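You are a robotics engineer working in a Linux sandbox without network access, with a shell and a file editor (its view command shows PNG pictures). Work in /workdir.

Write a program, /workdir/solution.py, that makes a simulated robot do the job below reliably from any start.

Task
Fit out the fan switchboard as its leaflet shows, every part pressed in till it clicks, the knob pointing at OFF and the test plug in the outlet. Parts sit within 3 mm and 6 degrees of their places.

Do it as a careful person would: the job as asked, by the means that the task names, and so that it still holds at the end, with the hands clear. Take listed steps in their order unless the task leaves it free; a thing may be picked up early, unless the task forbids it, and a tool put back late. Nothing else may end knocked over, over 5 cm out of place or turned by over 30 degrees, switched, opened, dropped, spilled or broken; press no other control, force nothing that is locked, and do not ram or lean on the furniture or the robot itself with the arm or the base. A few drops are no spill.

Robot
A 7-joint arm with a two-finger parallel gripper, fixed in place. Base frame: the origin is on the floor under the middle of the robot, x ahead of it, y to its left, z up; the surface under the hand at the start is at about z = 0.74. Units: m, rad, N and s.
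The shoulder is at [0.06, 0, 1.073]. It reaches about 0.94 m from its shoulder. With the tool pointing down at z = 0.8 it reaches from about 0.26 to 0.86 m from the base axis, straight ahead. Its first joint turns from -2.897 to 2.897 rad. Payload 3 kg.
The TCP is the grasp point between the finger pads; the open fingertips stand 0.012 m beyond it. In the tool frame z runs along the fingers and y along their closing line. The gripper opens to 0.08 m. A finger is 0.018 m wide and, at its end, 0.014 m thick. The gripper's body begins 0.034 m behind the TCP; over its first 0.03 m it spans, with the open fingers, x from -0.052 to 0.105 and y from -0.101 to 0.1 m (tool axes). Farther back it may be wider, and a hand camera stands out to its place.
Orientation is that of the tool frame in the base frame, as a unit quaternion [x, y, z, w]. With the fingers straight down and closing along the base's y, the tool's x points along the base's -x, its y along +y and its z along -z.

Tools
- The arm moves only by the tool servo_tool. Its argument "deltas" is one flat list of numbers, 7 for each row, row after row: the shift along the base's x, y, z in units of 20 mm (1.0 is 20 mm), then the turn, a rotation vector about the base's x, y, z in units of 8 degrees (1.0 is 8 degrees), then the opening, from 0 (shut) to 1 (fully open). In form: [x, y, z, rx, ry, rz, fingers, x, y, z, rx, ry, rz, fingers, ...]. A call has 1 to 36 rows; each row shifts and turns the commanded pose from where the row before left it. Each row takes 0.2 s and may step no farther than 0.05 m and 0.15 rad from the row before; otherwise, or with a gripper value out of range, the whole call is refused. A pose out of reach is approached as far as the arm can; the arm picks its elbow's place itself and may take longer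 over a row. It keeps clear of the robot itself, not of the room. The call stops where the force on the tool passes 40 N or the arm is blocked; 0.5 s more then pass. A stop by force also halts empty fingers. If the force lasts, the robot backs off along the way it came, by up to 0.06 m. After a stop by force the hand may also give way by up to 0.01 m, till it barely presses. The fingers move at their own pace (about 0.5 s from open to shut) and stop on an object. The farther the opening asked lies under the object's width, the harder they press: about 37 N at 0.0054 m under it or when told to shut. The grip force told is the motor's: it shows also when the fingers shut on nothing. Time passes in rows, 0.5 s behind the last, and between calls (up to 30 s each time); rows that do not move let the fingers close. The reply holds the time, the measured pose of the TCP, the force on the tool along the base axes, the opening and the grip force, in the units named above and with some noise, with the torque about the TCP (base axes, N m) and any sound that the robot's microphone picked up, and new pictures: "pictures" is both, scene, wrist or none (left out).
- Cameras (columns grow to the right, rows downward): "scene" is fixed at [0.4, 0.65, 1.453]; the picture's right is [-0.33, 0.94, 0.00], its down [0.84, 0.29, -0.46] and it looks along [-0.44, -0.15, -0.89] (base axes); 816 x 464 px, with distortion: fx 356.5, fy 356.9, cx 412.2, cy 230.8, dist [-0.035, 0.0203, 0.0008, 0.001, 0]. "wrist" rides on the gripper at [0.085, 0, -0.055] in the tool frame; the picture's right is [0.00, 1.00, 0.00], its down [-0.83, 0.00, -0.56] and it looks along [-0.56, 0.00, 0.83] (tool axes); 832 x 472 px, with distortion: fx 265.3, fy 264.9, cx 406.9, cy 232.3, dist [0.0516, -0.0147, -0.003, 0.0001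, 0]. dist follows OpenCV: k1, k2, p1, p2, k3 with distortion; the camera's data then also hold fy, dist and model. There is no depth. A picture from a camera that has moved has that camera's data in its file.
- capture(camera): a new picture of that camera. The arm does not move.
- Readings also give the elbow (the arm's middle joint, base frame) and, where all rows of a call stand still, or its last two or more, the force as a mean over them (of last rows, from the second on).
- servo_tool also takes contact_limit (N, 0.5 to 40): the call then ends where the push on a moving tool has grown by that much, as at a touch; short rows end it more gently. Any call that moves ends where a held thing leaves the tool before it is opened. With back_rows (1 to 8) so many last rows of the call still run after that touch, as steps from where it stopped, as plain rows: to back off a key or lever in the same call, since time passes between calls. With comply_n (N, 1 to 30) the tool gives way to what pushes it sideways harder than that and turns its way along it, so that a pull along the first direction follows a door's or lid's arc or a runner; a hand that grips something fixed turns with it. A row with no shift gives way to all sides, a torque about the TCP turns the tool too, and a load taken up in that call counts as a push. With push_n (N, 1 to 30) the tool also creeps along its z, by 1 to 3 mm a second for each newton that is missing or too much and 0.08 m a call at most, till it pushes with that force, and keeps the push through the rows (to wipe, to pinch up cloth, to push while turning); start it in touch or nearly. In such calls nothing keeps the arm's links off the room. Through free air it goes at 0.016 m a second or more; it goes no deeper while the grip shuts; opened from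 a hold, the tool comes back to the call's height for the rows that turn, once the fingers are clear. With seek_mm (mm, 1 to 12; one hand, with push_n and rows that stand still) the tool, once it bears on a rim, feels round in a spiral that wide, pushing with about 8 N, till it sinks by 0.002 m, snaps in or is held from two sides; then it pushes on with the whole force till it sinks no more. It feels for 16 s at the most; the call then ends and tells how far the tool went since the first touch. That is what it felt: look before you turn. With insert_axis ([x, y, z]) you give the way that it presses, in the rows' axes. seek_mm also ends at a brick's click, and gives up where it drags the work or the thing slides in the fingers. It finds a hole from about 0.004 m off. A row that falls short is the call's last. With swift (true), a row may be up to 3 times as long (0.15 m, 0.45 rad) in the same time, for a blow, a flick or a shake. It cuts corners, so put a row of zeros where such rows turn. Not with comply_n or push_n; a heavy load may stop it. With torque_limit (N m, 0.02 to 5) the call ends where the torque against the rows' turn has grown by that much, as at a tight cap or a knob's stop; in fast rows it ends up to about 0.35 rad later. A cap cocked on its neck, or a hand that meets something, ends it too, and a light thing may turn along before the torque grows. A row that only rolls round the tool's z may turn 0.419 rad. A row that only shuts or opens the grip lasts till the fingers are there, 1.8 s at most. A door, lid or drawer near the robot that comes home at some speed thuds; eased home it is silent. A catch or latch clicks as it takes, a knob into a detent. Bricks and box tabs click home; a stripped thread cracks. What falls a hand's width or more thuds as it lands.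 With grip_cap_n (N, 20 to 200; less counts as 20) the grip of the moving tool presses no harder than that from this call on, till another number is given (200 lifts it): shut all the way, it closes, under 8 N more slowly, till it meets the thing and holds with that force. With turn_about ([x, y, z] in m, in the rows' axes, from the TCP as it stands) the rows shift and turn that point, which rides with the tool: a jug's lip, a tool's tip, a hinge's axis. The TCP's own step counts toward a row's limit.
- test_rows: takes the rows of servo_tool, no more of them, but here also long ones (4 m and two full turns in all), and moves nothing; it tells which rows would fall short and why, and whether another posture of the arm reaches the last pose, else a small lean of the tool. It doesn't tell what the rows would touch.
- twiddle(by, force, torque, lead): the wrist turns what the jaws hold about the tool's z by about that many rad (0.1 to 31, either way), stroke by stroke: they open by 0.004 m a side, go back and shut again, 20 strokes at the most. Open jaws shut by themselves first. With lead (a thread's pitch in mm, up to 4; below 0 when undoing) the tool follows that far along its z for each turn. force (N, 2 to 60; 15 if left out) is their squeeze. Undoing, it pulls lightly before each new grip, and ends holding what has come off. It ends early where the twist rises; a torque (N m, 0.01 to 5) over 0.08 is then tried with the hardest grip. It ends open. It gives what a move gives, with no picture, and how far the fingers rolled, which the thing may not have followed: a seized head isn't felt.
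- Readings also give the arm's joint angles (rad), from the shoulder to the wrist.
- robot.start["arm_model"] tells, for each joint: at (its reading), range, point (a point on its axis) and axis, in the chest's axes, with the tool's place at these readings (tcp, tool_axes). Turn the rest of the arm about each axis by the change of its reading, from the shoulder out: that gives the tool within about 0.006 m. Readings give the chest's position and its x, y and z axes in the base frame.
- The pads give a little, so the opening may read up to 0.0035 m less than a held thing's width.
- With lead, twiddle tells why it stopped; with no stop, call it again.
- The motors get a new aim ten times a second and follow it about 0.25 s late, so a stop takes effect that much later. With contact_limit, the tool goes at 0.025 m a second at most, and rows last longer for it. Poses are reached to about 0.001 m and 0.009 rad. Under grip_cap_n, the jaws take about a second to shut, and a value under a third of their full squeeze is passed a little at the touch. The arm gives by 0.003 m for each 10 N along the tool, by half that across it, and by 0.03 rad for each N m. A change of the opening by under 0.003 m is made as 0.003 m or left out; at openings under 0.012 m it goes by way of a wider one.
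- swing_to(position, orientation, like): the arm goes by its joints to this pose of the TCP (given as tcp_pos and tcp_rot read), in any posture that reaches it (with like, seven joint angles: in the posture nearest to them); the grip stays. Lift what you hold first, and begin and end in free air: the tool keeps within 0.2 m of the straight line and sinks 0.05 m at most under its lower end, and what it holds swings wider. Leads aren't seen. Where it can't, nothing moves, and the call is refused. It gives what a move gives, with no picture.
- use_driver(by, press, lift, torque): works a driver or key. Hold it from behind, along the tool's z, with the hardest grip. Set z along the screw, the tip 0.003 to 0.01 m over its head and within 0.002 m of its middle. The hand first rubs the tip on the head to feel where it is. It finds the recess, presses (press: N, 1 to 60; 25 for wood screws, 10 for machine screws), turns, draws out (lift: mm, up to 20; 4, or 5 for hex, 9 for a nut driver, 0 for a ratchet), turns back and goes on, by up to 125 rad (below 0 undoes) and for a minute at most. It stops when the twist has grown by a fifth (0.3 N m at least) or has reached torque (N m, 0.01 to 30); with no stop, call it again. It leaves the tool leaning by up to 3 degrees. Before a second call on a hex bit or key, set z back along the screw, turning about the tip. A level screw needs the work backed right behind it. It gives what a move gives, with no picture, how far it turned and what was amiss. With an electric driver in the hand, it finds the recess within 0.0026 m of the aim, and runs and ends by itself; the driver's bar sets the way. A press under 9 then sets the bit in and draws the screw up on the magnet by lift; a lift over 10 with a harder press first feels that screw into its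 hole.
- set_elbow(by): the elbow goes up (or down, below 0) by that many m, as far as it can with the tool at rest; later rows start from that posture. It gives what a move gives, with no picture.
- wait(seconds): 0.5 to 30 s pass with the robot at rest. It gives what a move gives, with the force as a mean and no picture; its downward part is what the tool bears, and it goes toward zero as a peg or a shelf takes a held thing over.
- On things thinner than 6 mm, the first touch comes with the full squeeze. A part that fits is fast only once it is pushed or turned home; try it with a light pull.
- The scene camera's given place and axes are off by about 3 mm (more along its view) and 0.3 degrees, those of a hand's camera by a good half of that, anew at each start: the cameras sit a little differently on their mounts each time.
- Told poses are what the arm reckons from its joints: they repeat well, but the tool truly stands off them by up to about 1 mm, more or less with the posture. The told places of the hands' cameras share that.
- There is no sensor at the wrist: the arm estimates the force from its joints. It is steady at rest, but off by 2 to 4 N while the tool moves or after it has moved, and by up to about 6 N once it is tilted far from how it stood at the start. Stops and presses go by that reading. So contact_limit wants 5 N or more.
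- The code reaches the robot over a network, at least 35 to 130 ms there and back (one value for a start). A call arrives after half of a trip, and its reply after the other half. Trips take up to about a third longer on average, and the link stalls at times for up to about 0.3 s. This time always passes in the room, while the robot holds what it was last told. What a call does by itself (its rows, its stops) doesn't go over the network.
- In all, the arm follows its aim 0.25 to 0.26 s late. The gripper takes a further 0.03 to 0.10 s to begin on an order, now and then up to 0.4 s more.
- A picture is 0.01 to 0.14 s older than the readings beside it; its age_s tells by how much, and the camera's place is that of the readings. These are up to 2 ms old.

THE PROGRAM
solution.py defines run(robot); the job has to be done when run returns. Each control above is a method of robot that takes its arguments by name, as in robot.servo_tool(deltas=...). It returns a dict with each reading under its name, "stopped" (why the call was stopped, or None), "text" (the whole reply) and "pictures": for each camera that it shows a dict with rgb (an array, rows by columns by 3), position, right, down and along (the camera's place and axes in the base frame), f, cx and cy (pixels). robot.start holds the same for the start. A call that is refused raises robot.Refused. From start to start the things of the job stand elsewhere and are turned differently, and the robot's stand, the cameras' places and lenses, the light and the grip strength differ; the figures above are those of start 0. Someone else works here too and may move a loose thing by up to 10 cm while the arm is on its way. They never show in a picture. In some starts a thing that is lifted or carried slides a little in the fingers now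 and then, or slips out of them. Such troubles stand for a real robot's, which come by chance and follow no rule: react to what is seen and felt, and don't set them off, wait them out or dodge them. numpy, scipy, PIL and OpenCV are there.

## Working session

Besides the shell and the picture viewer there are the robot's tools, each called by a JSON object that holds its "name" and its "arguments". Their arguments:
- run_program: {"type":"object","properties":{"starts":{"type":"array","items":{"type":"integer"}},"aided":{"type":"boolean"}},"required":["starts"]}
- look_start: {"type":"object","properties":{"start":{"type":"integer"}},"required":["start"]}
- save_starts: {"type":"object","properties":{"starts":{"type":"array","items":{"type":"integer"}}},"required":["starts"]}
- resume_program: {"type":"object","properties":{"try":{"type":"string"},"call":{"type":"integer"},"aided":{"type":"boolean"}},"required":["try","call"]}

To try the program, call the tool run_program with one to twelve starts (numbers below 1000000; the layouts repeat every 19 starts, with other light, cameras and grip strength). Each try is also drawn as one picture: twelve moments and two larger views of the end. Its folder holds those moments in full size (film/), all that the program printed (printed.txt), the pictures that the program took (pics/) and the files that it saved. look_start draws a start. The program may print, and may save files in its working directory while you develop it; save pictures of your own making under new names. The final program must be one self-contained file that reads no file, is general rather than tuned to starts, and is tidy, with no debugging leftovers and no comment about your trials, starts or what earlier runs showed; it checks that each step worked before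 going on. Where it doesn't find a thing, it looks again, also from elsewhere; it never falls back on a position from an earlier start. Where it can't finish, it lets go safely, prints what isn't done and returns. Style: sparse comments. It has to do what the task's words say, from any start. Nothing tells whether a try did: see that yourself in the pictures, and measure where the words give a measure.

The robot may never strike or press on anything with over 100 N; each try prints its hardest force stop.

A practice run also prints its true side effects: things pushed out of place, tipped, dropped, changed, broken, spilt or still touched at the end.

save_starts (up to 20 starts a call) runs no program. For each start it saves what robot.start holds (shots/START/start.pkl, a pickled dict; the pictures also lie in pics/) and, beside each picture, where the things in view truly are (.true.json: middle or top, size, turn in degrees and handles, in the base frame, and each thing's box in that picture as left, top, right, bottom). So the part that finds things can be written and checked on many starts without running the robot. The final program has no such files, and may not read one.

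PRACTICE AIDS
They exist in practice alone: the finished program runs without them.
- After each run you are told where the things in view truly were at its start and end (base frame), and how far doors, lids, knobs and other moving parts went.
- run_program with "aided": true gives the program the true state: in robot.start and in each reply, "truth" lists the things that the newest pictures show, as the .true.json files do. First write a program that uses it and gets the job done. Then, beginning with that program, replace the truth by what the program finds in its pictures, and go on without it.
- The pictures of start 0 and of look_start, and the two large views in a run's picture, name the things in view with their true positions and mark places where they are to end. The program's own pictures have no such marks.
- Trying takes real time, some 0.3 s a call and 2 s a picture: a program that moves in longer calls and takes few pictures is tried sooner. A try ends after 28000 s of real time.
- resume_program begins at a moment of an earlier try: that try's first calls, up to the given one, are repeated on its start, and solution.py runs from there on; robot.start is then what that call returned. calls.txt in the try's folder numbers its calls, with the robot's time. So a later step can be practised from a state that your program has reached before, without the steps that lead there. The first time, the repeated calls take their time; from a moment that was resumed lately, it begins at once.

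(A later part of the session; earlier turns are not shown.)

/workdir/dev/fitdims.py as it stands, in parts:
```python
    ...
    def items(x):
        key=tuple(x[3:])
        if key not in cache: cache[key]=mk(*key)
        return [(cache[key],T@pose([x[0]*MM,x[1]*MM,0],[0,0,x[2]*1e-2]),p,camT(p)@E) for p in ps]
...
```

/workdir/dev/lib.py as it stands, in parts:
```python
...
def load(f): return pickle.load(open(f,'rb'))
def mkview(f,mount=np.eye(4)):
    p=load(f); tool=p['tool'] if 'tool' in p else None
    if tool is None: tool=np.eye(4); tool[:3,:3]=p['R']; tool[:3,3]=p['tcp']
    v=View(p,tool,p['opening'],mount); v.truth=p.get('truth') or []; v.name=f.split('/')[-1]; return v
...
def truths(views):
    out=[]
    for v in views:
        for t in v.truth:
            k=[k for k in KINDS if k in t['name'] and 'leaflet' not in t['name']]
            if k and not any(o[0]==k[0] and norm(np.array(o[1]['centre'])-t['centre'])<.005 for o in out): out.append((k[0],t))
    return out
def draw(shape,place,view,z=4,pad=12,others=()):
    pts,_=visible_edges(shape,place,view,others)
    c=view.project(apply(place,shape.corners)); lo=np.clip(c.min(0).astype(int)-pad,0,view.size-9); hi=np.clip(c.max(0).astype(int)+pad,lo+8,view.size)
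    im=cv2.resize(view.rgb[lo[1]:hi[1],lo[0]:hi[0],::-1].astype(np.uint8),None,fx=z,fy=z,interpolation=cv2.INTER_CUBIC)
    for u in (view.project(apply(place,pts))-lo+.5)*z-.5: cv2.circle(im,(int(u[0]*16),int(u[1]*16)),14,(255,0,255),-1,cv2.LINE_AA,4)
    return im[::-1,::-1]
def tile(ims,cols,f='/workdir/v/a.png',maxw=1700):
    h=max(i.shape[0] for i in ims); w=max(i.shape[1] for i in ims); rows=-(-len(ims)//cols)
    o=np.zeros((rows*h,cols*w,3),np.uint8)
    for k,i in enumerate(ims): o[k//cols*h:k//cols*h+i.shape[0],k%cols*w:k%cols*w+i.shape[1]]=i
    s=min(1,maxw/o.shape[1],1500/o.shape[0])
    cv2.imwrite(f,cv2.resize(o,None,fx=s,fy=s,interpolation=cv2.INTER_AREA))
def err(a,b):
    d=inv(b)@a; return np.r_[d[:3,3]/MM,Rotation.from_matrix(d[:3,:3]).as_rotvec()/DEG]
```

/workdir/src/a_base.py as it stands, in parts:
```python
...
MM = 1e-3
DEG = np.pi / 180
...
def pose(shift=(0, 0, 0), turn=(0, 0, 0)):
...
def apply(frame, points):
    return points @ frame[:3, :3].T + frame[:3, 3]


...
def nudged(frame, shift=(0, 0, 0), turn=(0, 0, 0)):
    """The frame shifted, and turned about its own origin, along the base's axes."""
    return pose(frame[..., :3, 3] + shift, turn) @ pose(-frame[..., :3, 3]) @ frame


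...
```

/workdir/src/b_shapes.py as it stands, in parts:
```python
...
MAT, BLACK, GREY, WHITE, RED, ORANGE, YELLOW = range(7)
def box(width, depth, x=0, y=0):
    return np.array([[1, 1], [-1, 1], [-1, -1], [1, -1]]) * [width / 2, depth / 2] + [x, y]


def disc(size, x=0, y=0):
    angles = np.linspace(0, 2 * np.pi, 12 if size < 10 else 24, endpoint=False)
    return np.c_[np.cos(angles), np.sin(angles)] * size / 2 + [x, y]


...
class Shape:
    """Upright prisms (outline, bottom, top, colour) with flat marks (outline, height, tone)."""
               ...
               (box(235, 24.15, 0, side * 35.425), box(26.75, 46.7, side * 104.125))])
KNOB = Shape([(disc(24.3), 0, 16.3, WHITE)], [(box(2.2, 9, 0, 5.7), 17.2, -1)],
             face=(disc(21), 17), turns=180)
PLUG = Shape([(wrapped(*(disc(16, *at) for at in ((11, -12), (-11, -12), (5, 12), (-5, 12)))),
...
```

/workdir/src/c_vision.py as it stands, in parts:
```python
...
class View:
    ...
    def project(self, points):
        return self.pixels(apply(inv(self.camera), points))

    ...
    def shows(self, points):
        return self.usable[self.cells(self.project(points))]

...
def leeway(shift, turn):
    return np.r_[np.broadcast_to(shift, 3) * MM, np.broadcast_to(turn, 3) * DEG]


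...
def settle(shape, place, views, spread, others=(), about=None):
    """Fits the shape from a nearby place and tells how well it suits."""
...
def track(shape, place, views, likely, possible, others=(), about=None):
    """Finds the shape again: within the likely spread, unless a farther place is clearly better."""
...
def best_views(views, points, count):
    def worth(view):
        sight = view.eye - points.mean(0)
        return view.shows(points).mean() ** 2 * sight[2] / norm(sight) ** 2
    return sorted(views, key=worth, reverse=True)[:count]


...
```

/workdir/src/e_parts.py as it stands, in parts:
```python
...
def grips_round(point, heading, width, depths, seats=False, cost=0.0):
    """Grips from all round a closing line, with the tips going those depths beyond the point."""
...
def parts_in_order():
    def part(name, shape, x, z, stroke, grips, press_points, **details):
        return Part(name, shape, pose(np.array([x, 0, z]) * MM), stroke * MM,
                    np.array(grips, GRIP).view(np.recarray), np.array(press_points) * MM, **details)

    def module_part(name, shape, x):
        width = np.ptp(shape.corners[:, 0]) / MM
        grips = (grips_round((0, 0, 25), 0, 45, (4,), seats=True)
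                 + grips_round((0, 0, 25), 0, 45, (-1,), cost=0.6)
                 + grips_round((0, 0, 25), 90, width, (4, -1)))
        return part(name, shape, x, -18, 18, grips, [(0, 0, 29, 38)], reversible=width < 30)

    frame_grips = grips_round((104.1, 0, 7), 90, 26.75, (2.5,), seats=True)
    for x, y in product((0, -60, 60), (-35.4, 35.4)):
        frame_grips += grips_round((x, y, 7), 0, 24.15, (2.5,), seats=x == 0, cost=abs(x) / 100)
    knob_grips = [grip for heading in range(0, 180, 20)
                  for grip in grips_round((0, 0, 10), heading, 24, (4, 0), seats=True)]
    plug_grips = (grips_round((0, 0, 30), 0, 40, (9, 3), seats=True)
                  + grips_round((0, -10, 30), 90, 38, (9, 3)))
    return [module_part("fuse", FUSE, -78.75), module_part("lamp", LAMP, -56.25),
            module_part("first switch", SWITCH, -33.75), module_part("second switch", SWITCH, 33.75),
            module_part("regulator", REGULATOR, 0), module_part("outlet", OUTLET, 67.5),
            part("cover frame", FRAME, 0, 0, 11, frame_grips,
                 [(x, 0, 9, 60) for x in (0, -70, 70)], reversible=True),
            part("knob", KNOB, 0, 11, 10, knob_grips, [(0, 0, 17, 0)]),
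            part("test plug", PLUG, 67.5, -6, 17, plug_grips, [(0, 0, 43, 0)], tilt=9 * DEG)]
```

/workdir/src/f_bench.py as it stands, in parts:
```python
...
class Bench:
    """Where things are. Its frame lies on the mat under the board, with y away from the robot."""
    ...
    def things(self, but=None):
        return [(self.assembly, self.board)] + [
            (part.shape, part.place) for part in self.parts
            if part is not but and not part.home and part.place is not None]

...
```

```bash
cd /workdir && cat src/h_job.py; cat dev/hooks.py dev/build.py dev/state.py dev/lib.py
```

```text
# ---------------------------------------------------------------- the job

CAMERA = np.array([0.085, 0, -0.055])
# The camera's place over the bench in mm, and the hand's heading and pitch in degrees.
LOOKOUTS = ((0, -40, 270, 90, -28), (-200, -60, 230, 25, -12), (-120, -170, 220, 75, -10),
            (140, -170, 220, 110, -10), (200, 20, 220, 180, -12), (190, 130, 230, 200, -12),
            (-100, 100, 240, 180, -20))
FOUND = 0.95
ATTEMPTS = 10


def overlaps(shape, place, things):
    return any(other.holds(apply(inv(where) @ place, shape.skin[0] - 3 * MM * shape.skin[1])).mean()
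               > 0.08 for other, where in things)


class Job:
    def __init__(self, robot):
        self.arm = Arm(robot)
        self.parts = parts_in_order()
        self.bench = None
        self.mount = np.eye(4)
        self.surveys = 0
        self.held = self.hold = self.way_back = None

    # ------------------------------------------------------------ moving and looking

    def go(self, goal):
        load = np.zeros((1, 3))
        if self.held:
            load = apply(inv(self.hold), np.vstack([self.held.shape.skin[0], self.held.shape.corners]))
        if not self.arm.move(*plan_route(self.bench, self.arm.tool, goal, self.arm.gap, load)):
            raise Trouble("the arm was stopped on its way")
        if norm((self.arm.tool - goal)[:3, 3]) > 3 * MM:
            self.arm.move(goal)

    def look(self):
        self.arm.stay(pictures="wrist")
        return View(self.arm.state["pictures"]["wrist"], self.arm.tool, self.arm.opening, self.mount)

    def find_board(self):
        """Looks down from above, to both sides if need be, until the board is seen."""
        self.arm.gap = 0.08
        start = self.arm.tool
        spots = grid(spaced(-0.9, 0.9, 0.008), spaced(-0.9, 0.9, 0.008), [TABLE]).reshape(-1, 3)
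        spots = spots[np.abs(norm(spots[:, :2], axis=1) - 0.58) < 0.3]
        for aside in (0, -25, 25, -50, 50):
            heading = np.arctan2(start[1, 3], start[0, 3]) + aside * DEG
            self.arm.move(at_height(self.arm.tool, 1.05), hand_pose(
                (0.5 * np.cos(heading), 0.5 * np.sin(heading), 1.05), heading, -30 * DEG))
            view = self.look()
            green = view.colours[(*view.cells(view.project(spots)), MAT)] > 0.5
            if green.sum() > 100:
                on_mat = spots[within(wrapped(spots[green, :2]), spots[:, :2])]
                board = search(BOARD, on_mat, [view], sides=SIDES[:1], tries=3)[0]
                if board.merit > 0.8:
                    self.bench = Bench(board.place, self.parts)
                    return
        raise Trouble("the switchboard is not to be seen")

    def walk_round(self):
        views = []
        for lookout in LOOKOUTS:
            x, y, z, heading, pitch = lookout + CHANCE.uniform(-1, 1, 5) * (
                [25, 15, 10, 12, 4] if self.surveys else 0)
            hand = hand_pose((0, 0, 0), heading * DEG, pitch * DEG)
            for share in (1, 0.75, 0.5):
                eye = np.array([x * share, y * share, z]) * MM
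                goal = self.bench.frame @ nudged(hand, eye - apply(hand, CAMERA))
                if self.arm.reaches(goal):
                    self.go(goal)
                    views.append(self.look())
                    break
        return views

    def calibrate(self, views):
        """Fits the board, either way round, together with how the camera sits on its mount."""
        shape, spread = self.bench.assembly, np.r_[leeway(3, [0.3, 0.3, 2]), leeway(2, 0.3)]
        spots = self.bench.floor[::4, ::4].reshape(-1, 3)
        spots = spots[norm(spots - self.bench.frame[:3, 3], axis=1) < 0.12]
        seen = search(BOARD, spots, views, sides=SIDES[:1], tries=1)[0].place
        fits = []
        for start in (self.bench.board, seen, seen @ pose(turn=Z * np.pi)):
            def model(amounts, start=start):
                return (start @ pose(amounts[:3], amounts[3:6]), pose(amounts[6:9], amounts[9:]))
            amounts, agreement = match_edges(shape, views, model, spread, reaches=(6, 4, 3, 2, 1.5, 1.2))
            fits.append((agreement, *model(amounts)))
        agreement, board, mount = max(fits, key=lambda found: found[0])
        if agreement < 0.3:
            raise Trouble("the switchboard cannot be made out")
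        self.bench, self.mount = Bench(board, self.parts), mount
        for view in views:
            view.mount = mount

    def find_parts(self, views):
        """Gives each loose part the best sighting that no other thing accounts for."""
        loose = [part for part in self.parts if not part.home]
        for part in loose:
            part.place = None
        for anywhere in (False, False, True):
            things, spots = self.bench.things(), self.bench.spots(anywhere)
            for shape, place in things[1:]:
                spots = spots[norm(spots - apply(place, shape.middle), axis=1) > 0.025]
            shapes = dict.fromkeys(part.shape for part in loose if part.place is None)
            sightings = [(shape, sighting) for shape in shapes for sighting in search(
                shape, spots, views, things, SIDES[:1] if shape is FRAME else SIDES)]
            sightings.sort(key=lambda pair: -pair[1].merit - 10 * pair[0].radius)
            for shape, sighting in sightings:
                wanted = [part for part in loose if part.shape is shape and part.place is None]
                if wanted and sighting.merit > FOUND + 0.15 and not overlaps(
                        shape, sighting.place, self.bench.things()):
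                    wanted[0].place = sighting.place

    def survey(self):
        self.arm.gap = 0.08
        views = self.walk_round()
        self.surveys += 1
        self.calibrate(views)
        self.bench.outline_mat(views)
        self.find_parts(views)
        self.bench.map_the_rest(views)

    def look_again(self, part, likely):
        """Puts right the part's place from where the hand is, or forgets it if it isn't there."""
        sighting = track(part.shape, part.place, [self.look()], likely, leeway(4, 5),
                         self.bench.things(part))
        part.place = sighting.place if sighting.merit > FOUND else None
        if part.place is None:
            raise Trouble(f"the {part.name} is not where it was")

    def look_in_hand(self):
        view = self.look()
        self.check_hold()
        sighting = track(self.held.shape, view.tool @ inv(self.hold), [view],
                         leeway([1.5, 1, 0.7], [0.25, 0.25, 0.3]), leeway([4, 1, 4], [1.5, 8, 1.5]),
                         about=view.tool)
        if sighting.merit < FOUND:
            raise Trouble(f"the {self.held.name} cannot be made out in the fingers")
        self.hold = inv(sighting.place) @ view.tool
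        return view

    # ------------------------------------------------------------ handling

    def check_hold(self):
        if self.arm.opening < 0.012:
            raise Trouble(f"the {self.held.name} has left the fingers")

    def take(self, part):
        """Picks the part up; returns where it is to be set down, or None for its seat."""
        for _ in range(3):
            planned, grip, rest = plan_move(self.bench, self.arm, part)
            part.place, self.arm.gap = planned, grip.gap
            self.go(nudged(taking(planned, grip), Z * HOVER))
            self.look_again(part, leeway([2, 2, 0.7], [0.4, 0.4, 2]))
            shift, rise, turn = part.misfit(planned)
            if max(shift, abs(rise)) < 3 * MM and turn < 6 * DEG:
                break
        grasp = taking(part.place, grip)
        if not self.arm.move(nudged(grasp, Z * (HOVER - 0.01)), grasp, contact_limit=8):
            self.bench.note_bump(self.arm.tool, grip.gap)
            raise Trouble(f"the fingers met something on the way to the {part.name}")
        self.arm.set_gap(0)
        self.held, self.hold, self.way_back, part.place = part, grip.tool, grasp, None
        if not -4 * MM < self.arm.opening - grip.width < 2 * MM:
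            raise Trouble(f"the fingers did not get hold of the {part.name}")
        self.arm.shift(Z * HOVER, step=0.015)
        self.check_hold()
        return rest

    def let_go(self, slack):
        if self.arm.opening > 0.012:
            self.held.place = self.arm.tool @ inv(self.hold)
        self.held = None
        self.arm.set_gap(self.arm.opening + slack)
        self.arm.shift(Z * HOVER, step=0.015)

    def lower_and_let_go(self, release):
        self.arm.move(release, contact_limit=6)
        self.let_go(slack=8 * MM)

    def set_down(self, rest):
        self.go(nudged(setting_down(self.held, rest, self.hold[None])[0], Z * 0.025))
        self.look_in_hand()
        self.lower_and_let_go(setting_down(self.held, rest, self.hold[None])[0])

    def line_up(self, part):
        """Brings the held part just over its seat, going by one picture of both.

        Returns the tool's pose for the seated part."""
        view = self.look_in_hand()
        board, agreement = fit(self.bench.assembly, self.bench.board, [view],
                               leeway([1, 1, 0.5], [0.1, 0.1, 0.3]),
                               [(part.shape, view.tool @ inv(self.hold))])
        if agreement < 0.3:
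            raise Trouble("the switchboard is not where it was")
        seated = board @ part.seat @ self.hold
        if lean(seated) > 14 * DEG:
            raise Trouble(f"the {part.name} has turned in the fingers")
        self.arm.move(at_height(seated, view.tool[2, 3]), nudged(seated, Z * (part.stroke + 3 * MM)),
                      step=0.012)
        return seated

    def feel_in(self, part):
        """Feels for the seat with the held part and pushes it in; tells whether it entered."""
        seated, clicks = self.line_up(part), self.arm.clicks
        self.arm.stay(push_n=26, seek_mm=3, insert_axis=[0, 0, -1])
        self.check_hold()
        if (self.arm.tool - seated)[2, 3] > part.stroke - 3 * MM:
            self.arm.move(nudged(seated, Z * (part.stroke + 0.02)))
            return False
        if self.arm.clicks == clicks:
            self.arm.push_until_click()
        part.pressed = self.arm.clicks > clicks
        return True

    def insert(self, part):
        self.go(nudged(self.bench.seat(part) @ self.hold, Z * (part.stroke + 0.02)))
        if part.shape is FRAME:
            self.arm.move(nudged(self.line_up(part), Z * (part.stroke - 3 * MM)), contact_limit=6)
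        elif not any(self.feel_in(part) for _ in range(3)):
            raise Trouble(f"the {part.name} does not go in")
        self.let_go(slack=5 * MM)
        self.inspect(part)

    def press(self, part):
        clicks = self.arm.clicks
        for x, y, z, gap in part.press_points:
            touch = self.bench.seat(part) @ hand_pose((x, y, z + 0.012), np.pi)
            self.arm.gap = gap
            self.go(nudged(touch, Z * (part.stroke + 0.012)))
            self.arm.move(touch, contact_limit=8)
            if self.arm.clicks == clicks:
                self.arm.push_until_click()
            self.arm.shift(Z * HOVER)
            if self.arm.clicks > clicks:
                part.pressed = True
                break
        self.arm.gap = 0.07
        self.inspect(part)

    def ease_frame_down(self, part):
        """Slides the frame, with both fingertips, off the modules' edges where it rides on them."""
        seat, ways, tried = self.bench.seat(part), np.array([X, -X, Y, -Y]), np.zeros(4)
        for _ in range(4):
            offset, corners = part.seen_from(seat), raised(box(180, 45), 0)
            moves = apply(offset, corners) - corners
            slide = moves[moves[:, 2] > moves[:, 2].max() - 3 * MM].mean(0)
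            choice = np.argmax(ways @ (offset[2, :3] / DEG - 3 * slide / MM) - 8 * tried)
            tried[choice] += 1
            way = ways[choice]
            touch = hand_pose(Z * 16.5 * MM - way * ((part.shape.corners @ way).max() + 9 * MM),
                              np.pi if way[0] else np.pi / 2)
            beside, beyond = (seat @ nudged(touch, way * by * MM) for by in (-8, 2))
            self.arm.gap = 0.07 if way[1] else 0.05
            self.go(nudged(beside, Z * 0.025))
            if self.arm.move(beside, contact_limit=8):
                self.arm.move(beyond, step=3 * MM, contact_limit=10)
            self.arm.move(at_height(beside, self.arm.tool[2, 3]), nudged(beside, Z * HOVER))
            self.inspect(part)
            if self.is_started(part):
                return

    def inspect(self, part):
        """Looks how the part sits; it is home once it has clicked and is seen in its place."""
        if part.pressed:
            part.place = self.bench.seat(part)
        self.look_again(part, leeway([0.7, 0.7, 2], 0.7) if part.pressed else leeway(3, 5))
        shift, rise, turn = part.misfit(self.bench.seat(part))
        part.home = part.pressed and max(shift, abs(rise)) < 2.5 * MM and turn < 5 * DEG

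    def is_started(self, part):
        shift, rise, turn = part.misfit(self.bench.seat(part))
        return shift < 2.5 * MM and rise < part.stroke - 2.5 * MM and turn < 6 * DEG

    def rides_on_modules(self, part):
        shift, rise, turn = part.misfit(self.bench.seat(part))
        return part.shape is FRAME and shift < 5 * MM and turn < 12 * DEG and not self.is_started(part)

    # ------------------------------------------------------------ the steps

    def advance(self, part):
        if part.place is None:
            self.survey()
            if part.place is None:
                raise Trouble(f"the {part.name} is not to be seen")
        if self.rides_on_modules(part):
            self.ease_frame_down(part)
        if self.is_started(part):
            self.press(part)
        elif (rest := self.take(part)) is None:
            self.insert(part)
        else:
            self.set_down(rest)

    def free_hand(self):
        """Puts back what the hand still holds, and lifts the hand."""
        if self.held and self.arm.opening > 0.012:
            self.arm.move(*plan_route(self.bench, self.arm.tool, nudged(self.way_back, Z * 0.02),
                                      self.arm.gap, apply(inv(self.hold), self.held.shape.corners)))
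            self.lower_and_let_go(self.way_back)
        elif self.held:
            self.held = None
        if self.arm.tool[2, 3] < TABLE + 0.1:
            self.arm.shift(Z * HOVER)

    def install(self, part):
        reason = f"the {part.name} did not click home"
        for _ in range(ATTEMPTS):
            try:
                self.advance(part)
            except Trouble as trouble:
                reason = trouble
                self.free_hand()
            if part.home:
                return
        raise Trouble(reason)

    def work(self):
        self.find_board()
        for part in self.parts:
            self.install(part)

    def withdraw(self):
        self.free_hand()
        self.arm.move(at_height(self.arm.tool, max(self.arm.tool[2, 3], TABLE + 0.22)))


def run(robot):
    job = Job(robot)
    try:
        job.work()
    except (Trouble, robot.Refused) as trouble:
        print(f"Stopped: {trouble}.")
    job.withdraw()
    left = [part.name for part in job.parts if not part.home]
    print(f"Not fitted: {', '.join(left)}." if left else "All parts have clicked home.")
# ---- dev hooks
import pickle, time, traceback
np.set_printoptions(precision=1, suppress=True, linewidth=200)
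_LOG = open('log.txt', 'w')
_J = {}
def _t(): return _J['job'].arm.state.get('t', 0) if 'job' in _J else 0
def log(*a, show=False):
    s = f'{_t():6.1f} ' + ' '.join(str(x) for x in a)
    _LOG.write(s + '\n'); _LOG.flush()
    if show: print(s)
def _e(a, b):
    d = inv(b) @ a; return np.r_[d[:3, 3] / MM, Rotation.from_matrix(d[:3, :3]).as_rotvec() / DEG]
def _b(p):
    j = _J['job']
    return None if p is None else _e(p, j.bench.board) if j.bench else p[:3, 3]
_N = dict(calls=0, views=0)
_init = Job.__init__
def _i(self, robot):
    _init(self, robot); _J['job'] = self
    for p in self.parts[:OPT.get('SKIP', 0)]: p.home = True
Job.__init__ = _i
_follow = Arm.follow
def _f(self, way, **o):
    r = _follow(self, way, **o); _N['calls'] += -(-(len(way) - 1) // 36)
    extra = [l[:60] for l in self.state['text'].splitlines() if l.startswith(('heard', 'stopped', 'the tool went'))]
    log(f"   #{_N['calls']} n{len(way)-1}", o or '', _b(self.tool), 'miss', _e(self.tool, way[-1]), 'F', self.state['ft_force'], f'op {self.opening*1000:.1f}', extra or '')
    return r
Arm.follow = _f
_reach = Arm.reaches
def _r(self, *s):
    r = _reach(self, *s); _N['calls'] += 1
    if not r: log('   no reach', _b(s[-1]))
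    return r
Arm.reaches = _r
_look = Job.look
def _l(self):
    v = _look(self); _N['views'] += 1
    p = dict(self.arm.state['pictures']['wrist']); p['tool'] = v.tool; p['opening'] = self.arm.opening; p['truth'] = self.arm.state.get('truth'); p['mount'] = self.mount
    if self.bench: p['board'] = self.bench.board
    p['parts'] = [(q.name, q.place, q.home) for q in self.parts]; p['held'] = self.held and (self.held.name, self.hold)
    pickle.dump(p, open(f"v{_N['views']:03d}.pkl", 'wb')); log('  view', _N['views'])
    return v
Job.look = _l
_track = track
def track(shape, place, views, likely, possible, others=(), about=None):
    s = _track(shape, place, views, likely, possible, others, about)
    log('  track', _b(s.place), 'moved', _e(s.place, place), f'e{s.edges:.2f} c{s.colour:.2f} m{s.marks:.2f}')
    return s
_plan = plan_move
def plan_move(bench, arm, part):
    t0 = time.process_time(); r = _plan(bench, arm, part)
    log(' plan', part.name, 'grip', _e(r[1].tool, DOWN), f'gap {r[1].gap*1000:.0f}', 'rest', _b(r[2]), f'{time.process_time()-t0:.1f}s')
    return r
def _wrap(name, after=None):
    f = getattr(Job, name)
    def g(self, *a, **k):
        log(name, *[x.name for x in a if isinstance(x, Part)], f"(call {_N['calls']})")
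        try: r = f(self, *a, **k)
        except Trouble as t:
            if name == 'advance': log('TROUBLE', t, show=True)
            raise
        if after: after(self, *a)
        return r
    setattr(Job, name, g)
def _sv(self):
    log(' board', self.bench.board[:3, 3] * 1000, 'mount', _e(self.mount, np.eye(4)))
    for p in self.parts:
        if not p.home: log('  ', p.name, _b(p.place))
    h = np.maximum(self.bench.heights(self.bench.things()), self.bench.leaflets)
    im = np.dstack([self.bench.clutter * 5000, h * 3000, self.bench.mat * 60]).clip(0, 255).astype(np.uint8)
    cv2.imwrite(f'map{self.surveys}.png', np.rot90(im))
_wrap('survey', _sv)
for _n in ('advance', 'take', 'insert', 'set_down', 'press', 'free_hand', 'line_up', 'ease_frame_down'): _wrap(_n)
_wrap('inspect', lambda self, part: log(' home' if part.home else ' NOT HOME', part.name, 'click' if part.pressed else 'no click', _e(part.seen_from(self.bench.seat(part)), np.eye(4))))
_run = run
def run(robot):
    try: _run(robot)
    except Exception:
        log(traceback.format_exc(), show=True)
    log('end', _N, show=True)
import glob,sys
s=''.join(open(f).read() for f in sorted(glob.glob('/workdir/src/[a-z]_*.py')))
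mode=sys.argv[1] if len(sys.argv)>1 else 'hooks'
if mode!='final':
    s+='\n\nOPT=dict('+','.join(sys.argv[2:])+')\n'+open(f'/workdir/dev/{mode}.py').read()
open('/workdir/solution.py','w').write(s)
# usage: state.py RUN VIEW EXPERIMENT k=v...  -> solution.py that begins from that view's state
import sys,pickle,glob,subprocess,numpy as np
run,view,exp=sys.argv[1:4]
p=pickle.load(open(glob.glob(f'/workdir/runs/{run}')[0]+f'/v{int(view):03d}.pkl','rb'))
subprocess.run(['python3','/workdir/dev/build.py','hooks',*sys.argv[4:]])
L=lambda a: None if a is None else a.tolist()
s=f'''
def restore(robot):
    j=Job(robot); j.mount=np.array({L(p['mount'])}); j.bench=Bench(np.array({L(p['board'])}),j.parts); j.surveys=1
    for q,(place,home) in zip(j.parts,{[(L(a),bool(b)) for _,a,b in p['parts']]}): q.place=None if place is None else np.array(place); q.home=home
    held={p['held'] and (p['held'][0],L(p['held'][1]))}
    if held: j.held=[q for q in j.parts if q.name==held[0]][0]; j.hold=np.array(held[1]); j.arm.gap=0
    return j
def run(robot):
    try: experiment(restore(robot))
    except Exception: log(traceback.format_exc(),show=True)
'''
open('/workdir/solution.py','a').write(s+open(f'/workdir/dev/{exp}.py').read())
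import glob,pickle,time,sys
for _f in sorted(glob.glob('/workdir/src/[a-z]_*.py')): exec(compile(open(_f).read(),_f,'exec'))
np.set_printoptions(precision=2,suppress=True,linewidth=170)
def load(f): return pickle.load(open(f,'rb'))
def mkview(f,mount=np.eye(4)):
    p=load(f); tool=p['tool'] if 'tool' in p else None
    if tool is None: tool=np.eye(4); tool[:3,:3]=p['R']; tool[:3,3]=p['tcp']
    v=View(p,tool,p['opening'],mount); v.truth=p.get('truth') or []; v.name=f.split('/')[-1]; return v
KINDS=dict(fuse=FUSE,lamp=LAMP,switch=SWITCH,regulator=REGULATOR,outlet=OUTLET,frame=FRAME,knob=KNOB,plug=PLUG)
def truths(views):
    out=[]
    for v in views:
        for t in v.truth:
            k=[k for k in KINDS if k in t['name'] and 'leaflet' not in t['name']]
            if k and not any(o[0]==k[0] and norm(np.array(o[1]['centre'])-t['centre'])<.005 for o in out): out.append((k[0],t))
    return out
def draw(shape,place,view,z=4,pad=12,others=()):
    pts,_=visible_edges(shape,place,view,others)
    c=view.project(apply(place,shape.corners)); lo=np.clip(c.min(0).astype(int)-pad,0,view.size-9); hi=np.clip(c.max(0).astype(int)+pad,lo+8,view.size)
    im=cv2.resize(view.rgb[lo[1]:hi[1],lo[0]:hi[0],::-1].astype(np.uint8),None,fx=z,fy=z,interpolation=cv2.INTER_CUBIC)
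    for u in (view.project(apply(place,pts))-lo+.5)*z-.5: cv2.circle(im,(int(u[0]*16),int(u[1]*16)),14,(255,0,255),-1,cv2.LINE_AA,4)
    return im[::-1,::-1]
def tile(ims,cols,f='/workdir/v/a.png',maxw=1700):
    h=max(i.shape[0] for i in ims); w=max(i.shape[1] for i in ims); rows=-(-len(ims)//cols)
    o=np.zeros((rows*h,cols*w,3),np.uint8)
    for k,i in enumerate(ims): o[k//cols*h:k//cols*h+i.shape[0],k%cols*w:k%cols*w+i.shape[1]]=i
    s=min(1,maxw/o.shape[1],1500/o.shape[0])
    cv2.imwrite(f,cv2.resize(o,None,fx=s,fy=s,interpolation=cv2.INTER_AREA))
def err(a,b):
    d=inv(b)@a; return np.r_[d[:3,3]/MM,Rotation.from_matrix(d[:3,:3]).as_rotvec()/DEG]
```

```bash
cd /workdir && grep -n "view\|track\|knob" runs/016_start9/log.txt | tail -50; ls runs/016_start9; ls data/9
```

```text
124: 418.7   view 30
127: 423.2   view 31
130: 427.0   view 32
133: 430.7   view 33
136: 434.9   view 34
139: 438.0   view 35
142: 442.0   view 36
145: 442.0    knob [-120.7 -108.2  -39.7    0.4   -0.7 -130.9]
153: 457.1   view 37
156: 461.2   view 38
159: 464.9   view 39
162: 468.4   view 40
165: 472.5   view 41
168: 475.6   view 42
171: 479.6   view 43
174: 479.6    knob [-120.5 -108.   -39.6    0.9   -0.8 -128.9]
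183: 502.4   view 44
184: 502.4   track [-39.5 128.5 -37.6  -0.1   1.2 176.6] moved [ 0.7 -0.5  2.7  0.7  0.   0.1] e0.80 c0.95 m0.00
188: 507.6   view 45
189: 507.6   track [-39.5 129.5 -38.5  -0.1  -0.1  -3.5] moved [-0.1  1.  -0.9  0.7 -0.  -0.1] e0.79 c0.95 m0.00
197: 516.0   view 46
198: 516.0   track [-0.6  1.3 31.8  0.4  0.7 -0.1] moved [-0.2  1.   0.6  0.3  0.5 -0.1] e0.75 c0.84 m0.00
205: 522.0   view 47
206: 522.0   track [ 0.8 -0.1  9.3 -1.8 -3.2 -0.1] moved [ 2.3 -1.7 -2.6 -1.9 -3.2  0. ] e0.71 c0.84 m0.00
216: 529.5   view 48
217: 529.5   track [-1.6  0.6  8.1 -1.3 -3.1 -0.1] moved [-2.5  0.7 -1.   0.5  0.1 -0.1] e0.74 c0.93 m0.00
225: 538.4   view 49
226: 538.4   track [ 0.1 -0.   2.8 -0.1 -0.8  0.1] moved [ 1.4 -0.5 -5.4  1.2  2.3  0.2] e0.80 c0.91 m0.00
239: 548.2   view 50
240: 548.2   track [-0.8  0.   0.8 -1.5 -0.1 -0.1] moved [-0.8  0.   0.8 -1.5 -0.1 -0.1] e0.91 c0.92 m0.00
242: 548.2 advance knob (call 163)
243: 548.2 take knob (call 163)
244: 548.2  plan knob grip [  0.   0. -22.   0.   0. 160.] gap 37 rest None 0.1s
247: 553.7   view 51
248: 553.7   track [-120.2 -107.   -40.1    0.8   -0.7 -126.2] moved [-1.  -0.4 -0.5 -0.1 -0.   2.7] e0.85 c0.63 m0.69
252: 558.9 insert knob (call 169)
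254: 563.4 line_up knob (call 170)
256: 564.3   view 52
257: 564.3   track [-0.6  0.7 41.6  0.   0.2  2.1] moved [-0.1 -0.2  0.2 -0.   0.1  2. ] e0.59 c0.87 m0.76
262: 576.2 inspect knob (call 175)
264: 577.1   view 53
265: 577.1   track [-0.4 -0.6 11.6  0.   0.1  1.9] moved [-0.4 -0.6  0.6  0.   0.1  1.9] e0.81 c0.90 m0.83
266: 577.1  home knob click [-0.4 -0.6  0.6  0.   0.1  1.9]
272: 581.9   view 54
273: 581.9   track [195.7  49.3 -38.2   0.1  -0.2 -62.9] moved [-1.2 -0.2  0.9  0.1 -0.2  0.1] e0.89 c0.79 m0.75
281: 591.2   view 55
282: 591.2   track [67.3 -0.4 30.6 -0.4 -0.2 -0.4] moved [ 0.  -0.4 -0.4 -0.1 -0.2 -0.2] e0.66 c0.58 m0.48
289: 600.4   view 56
290: 600.4   track [66.5  0.6 -5.5 -0.1  0.6  0. ] moved [-1.   0.6  0.5 -0.1  0.6  0. ] e0.89 c0.65 m0.92
294: 602.0 end {'calls': 190, 'views': 56}
calls.txt
film
film.png
log.txt
map1.png
map2.png
map3.png
map4.png
map5.png
map6.png
pics
printed.txt
solution.py
v001.pkl
v002.pkl
v003.pkl
v004.pkl
v005.pkl
v006.pkl
v007.pkl
v008.pkl
v009.pkl
v010.pkl
v011.pkl
v012.pkl
v013.pkl
v014.pkl
v015.pkl
v016.pkl
v017.pkl
v018.pkl
v019.pkl
v020.pkl
v021.pkl
v022.pkl
v023.pkl
v024.pkl
v025.pkl
v026.pkl
v027.pkl
v028.pkl
v029.pkl
v030.pkl
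v031.pkl
v032.pkl
v033.pkl
v034.pkl
v035.pkl
v036.pkl
v037.pkl
v038.pkl
v039.pkl
v040.pkl
v041.pkl
v042.pkl
v043.pkl
v044.pkl
v045.pkl
v046.pkl
v047.pkl
v048.pkl
v049.pkl
v050.pkl
v051.pkl
v052.pkl
v053.pkl
v054.pkl
v055.pkl
v056.pkl
calls.txt
film
film.png
pics
plug0.pkl
plug1.pkl
plug2.pkl
printed.txt
s0.pkl
s1.pkl
s2.pkl
s3.pkl
s4.pkl
s5.pkl
s6.pkl
s7.pkl
solution.py
```

```bash
cd /workdir && cat > dev/tknob.py <<'E'
exec(open('/workdir/dev/lib.py').read())
R='/workdir/runs/016_start9/'
ims=[]
for n,pl in ((51,[-120.2,-107,-40.1,0.8,-0.7,-126.2]),(52,[-0.6,0.7,41.6,0,0.2,2.1]),(53,[-0.4,-0.6,11.6,0,0.1,1.9])):
    p=load(R+f'v{n:03d}.pkl'); v=mkview(R+f'v{n:03d}.pkl',p['mount'])
    place=p['board']@pose(np.array(pl[:3])*MM,np.array(pl[3:])*DEG)
    ims.append(draw(KNOB,place,v,z=8))
    c=v.project(apply(place,KNOB.corners)); lo=np.clip(c.min(0).astype(int)-12,0,v.size-9); hi=np.clip(c.max(0).astype(int)+12,lo+8,v.size)
    ims.append(cv2.resize(v.rgb[lo[1]:hi[1],lo[0]:hi[0],::-1].astype(np.uint8),None,fx=8,fy=8,interpolation=cv2.INTER_CUBIC)[::-1,::-1])
    print(n,apply(inv(place),v.eye)*1000)
tile(ims,2)
E
OMP_NUM_THREADS=1 python3 dev/tknob.py
```

```text
51 [ 82.56  25.23 116.24]
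52 [81.42 25.97 70.77]
53 [ 81.85  22.46 117.03]
```

View /workdir/v/a.png

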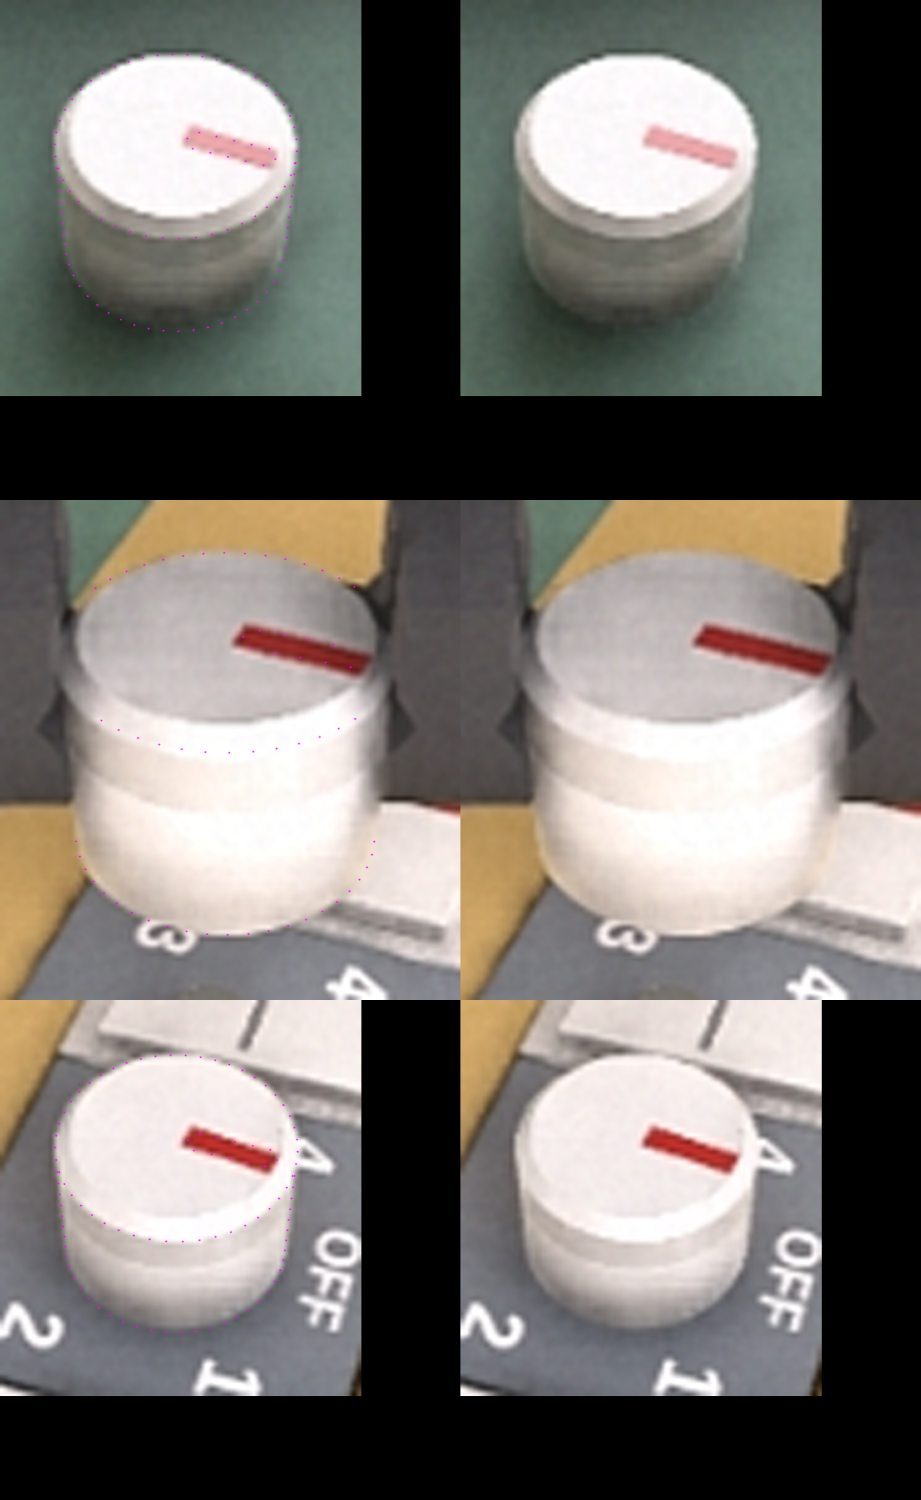

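```bash
cd /workdir && cat > dev/tknob2.py <<'E'
exec(open('/workdir/dev/lib.py').read())
L=load('/workdir/dev/label.pkl')
print(type(L), list(L)[:3] if isinstance(L,dict) else '')
b,m,th=L[9]
print([ (t[0]) for t in th])
v=mkview('/workdir/data/9/s1.pkl',m)
print([t for t in v.truth if 'knob' in t['name']])
E
OMP_NUM_THREADS=1 python3 dev/tknob2.py; cat runs/016_start9/printed.txt | tail -30 | cut -c1-220
```

```text
<class 'dict'> [0, 1, 2]
['fuse', 'lamp', 'switch', 'regulator', 'switch', 'outlet', 'frame', 'knob', 'plug']
[{'name': 'speed knob', 'centre': [0.156, 0.49, 0.749], 'size': [0.024, 0.024, 0.018], 'yaw': -174.0, 'tilt': 0, 'foot_top_z': [0.74, 0.757]}]
 295.6 TROUBLE the fuse is not to be seen
 333.1 TROUBLE the lamp is not to be seen
 369.5 TROUBLE the first switch is not to be seen
 404.5 TROUBLE the second switch is not to be seen
 442.0 TROUBLE the regulator is not to be seen
 479.6 TROUBLE the outlet is not to be seen
All parts have clicked home.
 602.0 end {'calls': 190, 'views': 56}
```

```bash
cd /workdir && cat > dev/tknob2.py <<'E'
exec(open('/workdir/dev/lib.py').read())
L=load('/workdir/dev/label.pkl')
cases=[]
for n in range(19):
    b,m,th=L[n]
    vs=[mkview(f,m) for f in sorted(glob.glob(f'/workdir/data/{n}/*.pkl'))]
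    t=[t for k,t in truths(vs) if k=='knob'][0]
    pl=[x for x in th if x[0]=='knob'][0][1]
    if t['tilt']>3: print(n,'tilt',t['tilt']); continue
    vs=[v for v in best_views(vs,apply(pl,KNOB.corners),3) if v.shows(apply(pl,KNOB.corners)).all()]
    cases+=[(f'{n}',v,pose([*pl[:2,3],pl[2,3]],Z*t['yaw']*DEG),leeway([2,2,.7],[.4,.4,2])) for v in vs]
R='/workdir/runs/016_start9/'
for n,pl in ((51,[-120.2,-107,-40.1,0,0,-129]),(52,[-0.6,0.7,41.6,0,0.2,-5]),(53,[-0.4,-0.6,11.6,0,0.1,-5])):
    p=load(R+f'v{n:03d}.pkl'); v=mkview(R+f'v{n:03d}.pkl',p['mount'])
    cases.append((f'v{n}',v,p['board']@pose(np.array(pl[:3])*MM,np.array(pl[3:])*DEG),leeway([2,2,.7],[.4,.4,2])))
def mk(top,mz,sh=16.3,d=24.3,d2=21,w=2.2,l=9,y=5.7):
    sol=[(disc(d),0,sh,WHITE)]+([(disc(d2),0,top,WHITE)] if top else [])
    return Shape(sol,[(box(w,l,0,y),mz,-1)],face=(disc(21),mz),turns=180)
for name,K in dict(old=KNOB,a=mk(17.5,17.8,16),b=mk(17.5,18.2,16),c=mk(18,18.2,16.5),d=mk(0,18.2,16.3),e=mk(17.5,18.6,16),f=mk(17,17.6,15.5)).items():
    es=[];sd=[];ed=[]
    for c,v,pl,sp in cases:
        s=settle(K,pl,[v],sp); e=err(s.place,pl)[5]; es.append(e); ed.append(s.edges)
        eye=apply(inv(pl),v.eye); sd.append(eye[0]/eye[2])
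    es,sd=np.array(es),np.array(sd); ok=abs(es)<15
    k=np.polyfit(sd[ok],es[ok],1)
    print(name,'n',ok.sum(),len(ok),'rms',es[ok].std().round(2),'slope',k,'last',es[-3:],'edges',np.mean(ed).round(2),np.array(ed[-3:]))
E
OMP_NUM_THREADS=1 python3 dev/tknob2.py
```

```text
old n 59 59 rms 2.78 slope [ 5.42 -0.02] last [4.69 4.63 4.89] edges 0.89 [0.84 0.61 0.85]
a n 59 59 rms 1.79 slope [-3.08 -0.14] last [-4.46 -0.31 -0.69] edges 0.69 [0.87 0.83 0.89]
b n 59 59 rms 3.22 slope [-6.34 -0.11] last [-6.63 -4.67 -3.17] edges 0.69 [0.82 0.79 0.85]
c n 59 59 rms 1.48 slope [-2.38  0.04] last [-2.37  0.07 -0.47] edges 0.69 [0.8  0.73 0.81]
d n 59 59 rms 1.74 slope [-3.09 -0.01] last [-4.72 -3.17 -0.75] edges 0.9 [0.89 0.56 0.85]
e n 59 59 rms 4.93 slope [-10.12  -0.05] last [-8.4  -9.61 -6.59] edges 0.69 [0.83 0.78 0.84]
f n 59 59 rms 2.41 slope [-4.59 -0.22] last [-4.92 -3.05 -3.  ] edges 0.69 [0.84 0.8  0.86]
```

```bash
cd /workdir && sed -i 's/^for name,K in dict(.*/for name,K in dict(d=mk(0,17.85,16.3),d2=mk(0,17.9,16.5,24),d3=mk(0,17.85,16.3,24,21,2,9,5.5),c=mk(18,17.95,16.5),c2=mk(18,18,16.5,24,21,2,9,5.5),c3=mk(18,18,16.5,24,21,2.4,9,6),g=mk(0,18,16.8,24,21,2.4,9,6)).items():/' dev/tknob2.py && OMP_NUM_THREADS=1 python3 dev/tknob2.py
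```

```text
d n 59 59 rms 0.79 slope [-0.6 -0.1] last [-2.13 -0.78  0.17] edges 0.9 [0.89 0.56 0.88]
d2 n 59 59 rms 0.74 slope [-0.29 -0.08] last [-1.97 -0.59  0.62] edges 0.87 [0.85 0.62 0.85]
d3 n 59 59 rms 0.98 slope [-1.   -0.05] last [-2.13 -0.4   0.14] edges 0.87 [0.88 0.58 0.88]
c n 59 59 rms 0.99 slope [-0.77  0.03] last [-1.9   2.9   0.24] edges 0.69 [0.8  0.68 0.81]
c2 n 59 59 rms 1.32 slope [-1.62 -0.06] last [-2.06  2.52  0.11] edges 0.67 [0.77 0.69 0.8 ]
c3 n 59 59 rms 1.41 slope [-1.8   0.13] last [-2.07  2.9   0.2 ] edges 0.66 [0.79 0.67 0.79]
g n 59 59 rms 0.83 slope [0.4  0.05] last [ 0.56 -0.57  2.95] edges 0.86 [0.83 0.66 0.8 ]
```

```bash
cd /workdir && python3 - <<'E'
import re
s=open('src/b_shapes.py').read()
s=s.replace('''KNOB = Shape([(disc(24.3), 0, 16.3, WHITE)], [(box(2.2, 9, 0, 5.7), 17.2, -1)],
             face=(disc(21), 17), turns=180)''','''KNOB = Shape([(disc(24), 0, 16.5, WHITE)], [(box(2.2, 9, 0, 5.7), 17.9, -1)],
             face=(disc(21), 17.9), turns=180)''')
open('src/b_shapes.py','w').write(s)
s=open('src/e_parts.py').read()
s=s.replace('''    knob_grips = [grip for heading in range(0, 180, 20)
                  for grip in grips_round((0, 0, 10), heading, 24, (4, 0), seats=True)]''','''    knob_grips = [grip for aside in range(-80, 90, 20) for grip in grips_round(
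        (0, 0, 10), 90 + aside, 24, (4, 0), seats=True, cost=abs(aside) / 300)]''')
open('src/e_parts.py','w').write(s)
E
cat > dev/tseat.py <<'E'
exec(open('/workdir/dev/lib.py').read())
parts=parts_in_order()
def test(views,board,tag):
    for p in parts: p.home=False
    b=Bench(board,parts); out=[]
    for p in parts:
        seat=b.seat(p)
        near=best_views(views,apply(seat,p.shape.corners),3)
        s=max((track(p.shape,nudged(seat,Z*h),near,leeway([1,1,2],1),leeway(3,5),b.things(p)) for h in (0,p.stroke/2,p.stroke)),key=lambda s:s.merit)
        e=err(s.place,seat)
        out.append(f'{p.name[:5]} {s.merit:.2f}(e{s.edges:.2f} z{e[2]:.0f})')
        p.home=True
    print(tag,' '.join(out))
L=load('/workdir/dev/label.pkl')
for n in (0,3,7,9,12):
    b,m,_=L[n]; test([mkview(f,m) for f in sorted(glob.glob(f'/workdir/data/{n}/s*.pkl'))],b,n)
R='/workdir/runs/016_start9/'
p=load(R+'v044.pkl'); test([mkview(R+f'v{i:03d}.pkl',p['mount']) for i in range(37,44)],p['board'],'six in')
E
OMP_NUM_THREADS=1 python3 dev/tseat.py
```

```text
0 fuse 1.06(e0.38 z7) lamp 0.56(e0.39 z-3) first 0.70(e0.29 z1) secon 0.72(e0.39 z11) regul 1.12(e0.49 z-7) outle 0.50(e0.32 z6) cover 0.42(e0.52 z-2) knob 0.49(e0.26 z-2) test  0.10(e0.13 z15)
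3 fuse 1.17(e0.47 z-9) lamp 0.65(e0.44 z9) first 0.65(e0.32 z14) secon 0.72(e0.56 z-6) regul 1.11(e0.36 z18) outle 0.50(e0.27 z18) cover 0.46(e0.54 z-2) knob 0.44(e0.36 z-2) test  0.24(e0.27 z13)
7 fuse 1.06(e0.37 z5) lamp 0.58(e0.38 z6) first 0.95(e0.35 z14) secon 0.89(e0.36 z11) regul 0.91(e0.36 z4) outle 0.63(e0.20 z6) cover 0.46(e0.57 z-4) knob 0.82(e0.26 z9) test  0.17(e0.20 z10)
9 fuse 1.12(e0.42 z1) lamp 0.54(e0.39 z-1) first 0.78(e0.28 z8) secon 0.92(e0.42 z8) regul 1.01(e0.35 z4) outle 0.59(e0.20 z17) cover 0.59(e0.55 z-9) knob 0.86(e0.35 z-2) test  0.19(e0.21 z14)
12 fuse 1.06(e0.41 z6) lamp 0.55(e0.37 z-1) first 0.60(e0.35 z5) secon 0.71(e0.54 z-6) regul 0.98(e0.25 z18) outle 0.56(e0.36 z5) cover 0.46(e0.57 z-3) knob 0.35(e0.26 z-2) test  0.14(e0.17 z19)
six in fuse 1.23(e0.61 z0) lamp 1.41(e0.65 z1) first 1.29(e0.63 z-0) secon 1.46(e0.74 z-0) regul 1.36(e0.68 z0) outle 1.89(e0.85 z0) cover 0.53(e0.50 z0) knob 1.05(e0.22 z-0) test  0.09(e0.19 z9)
```

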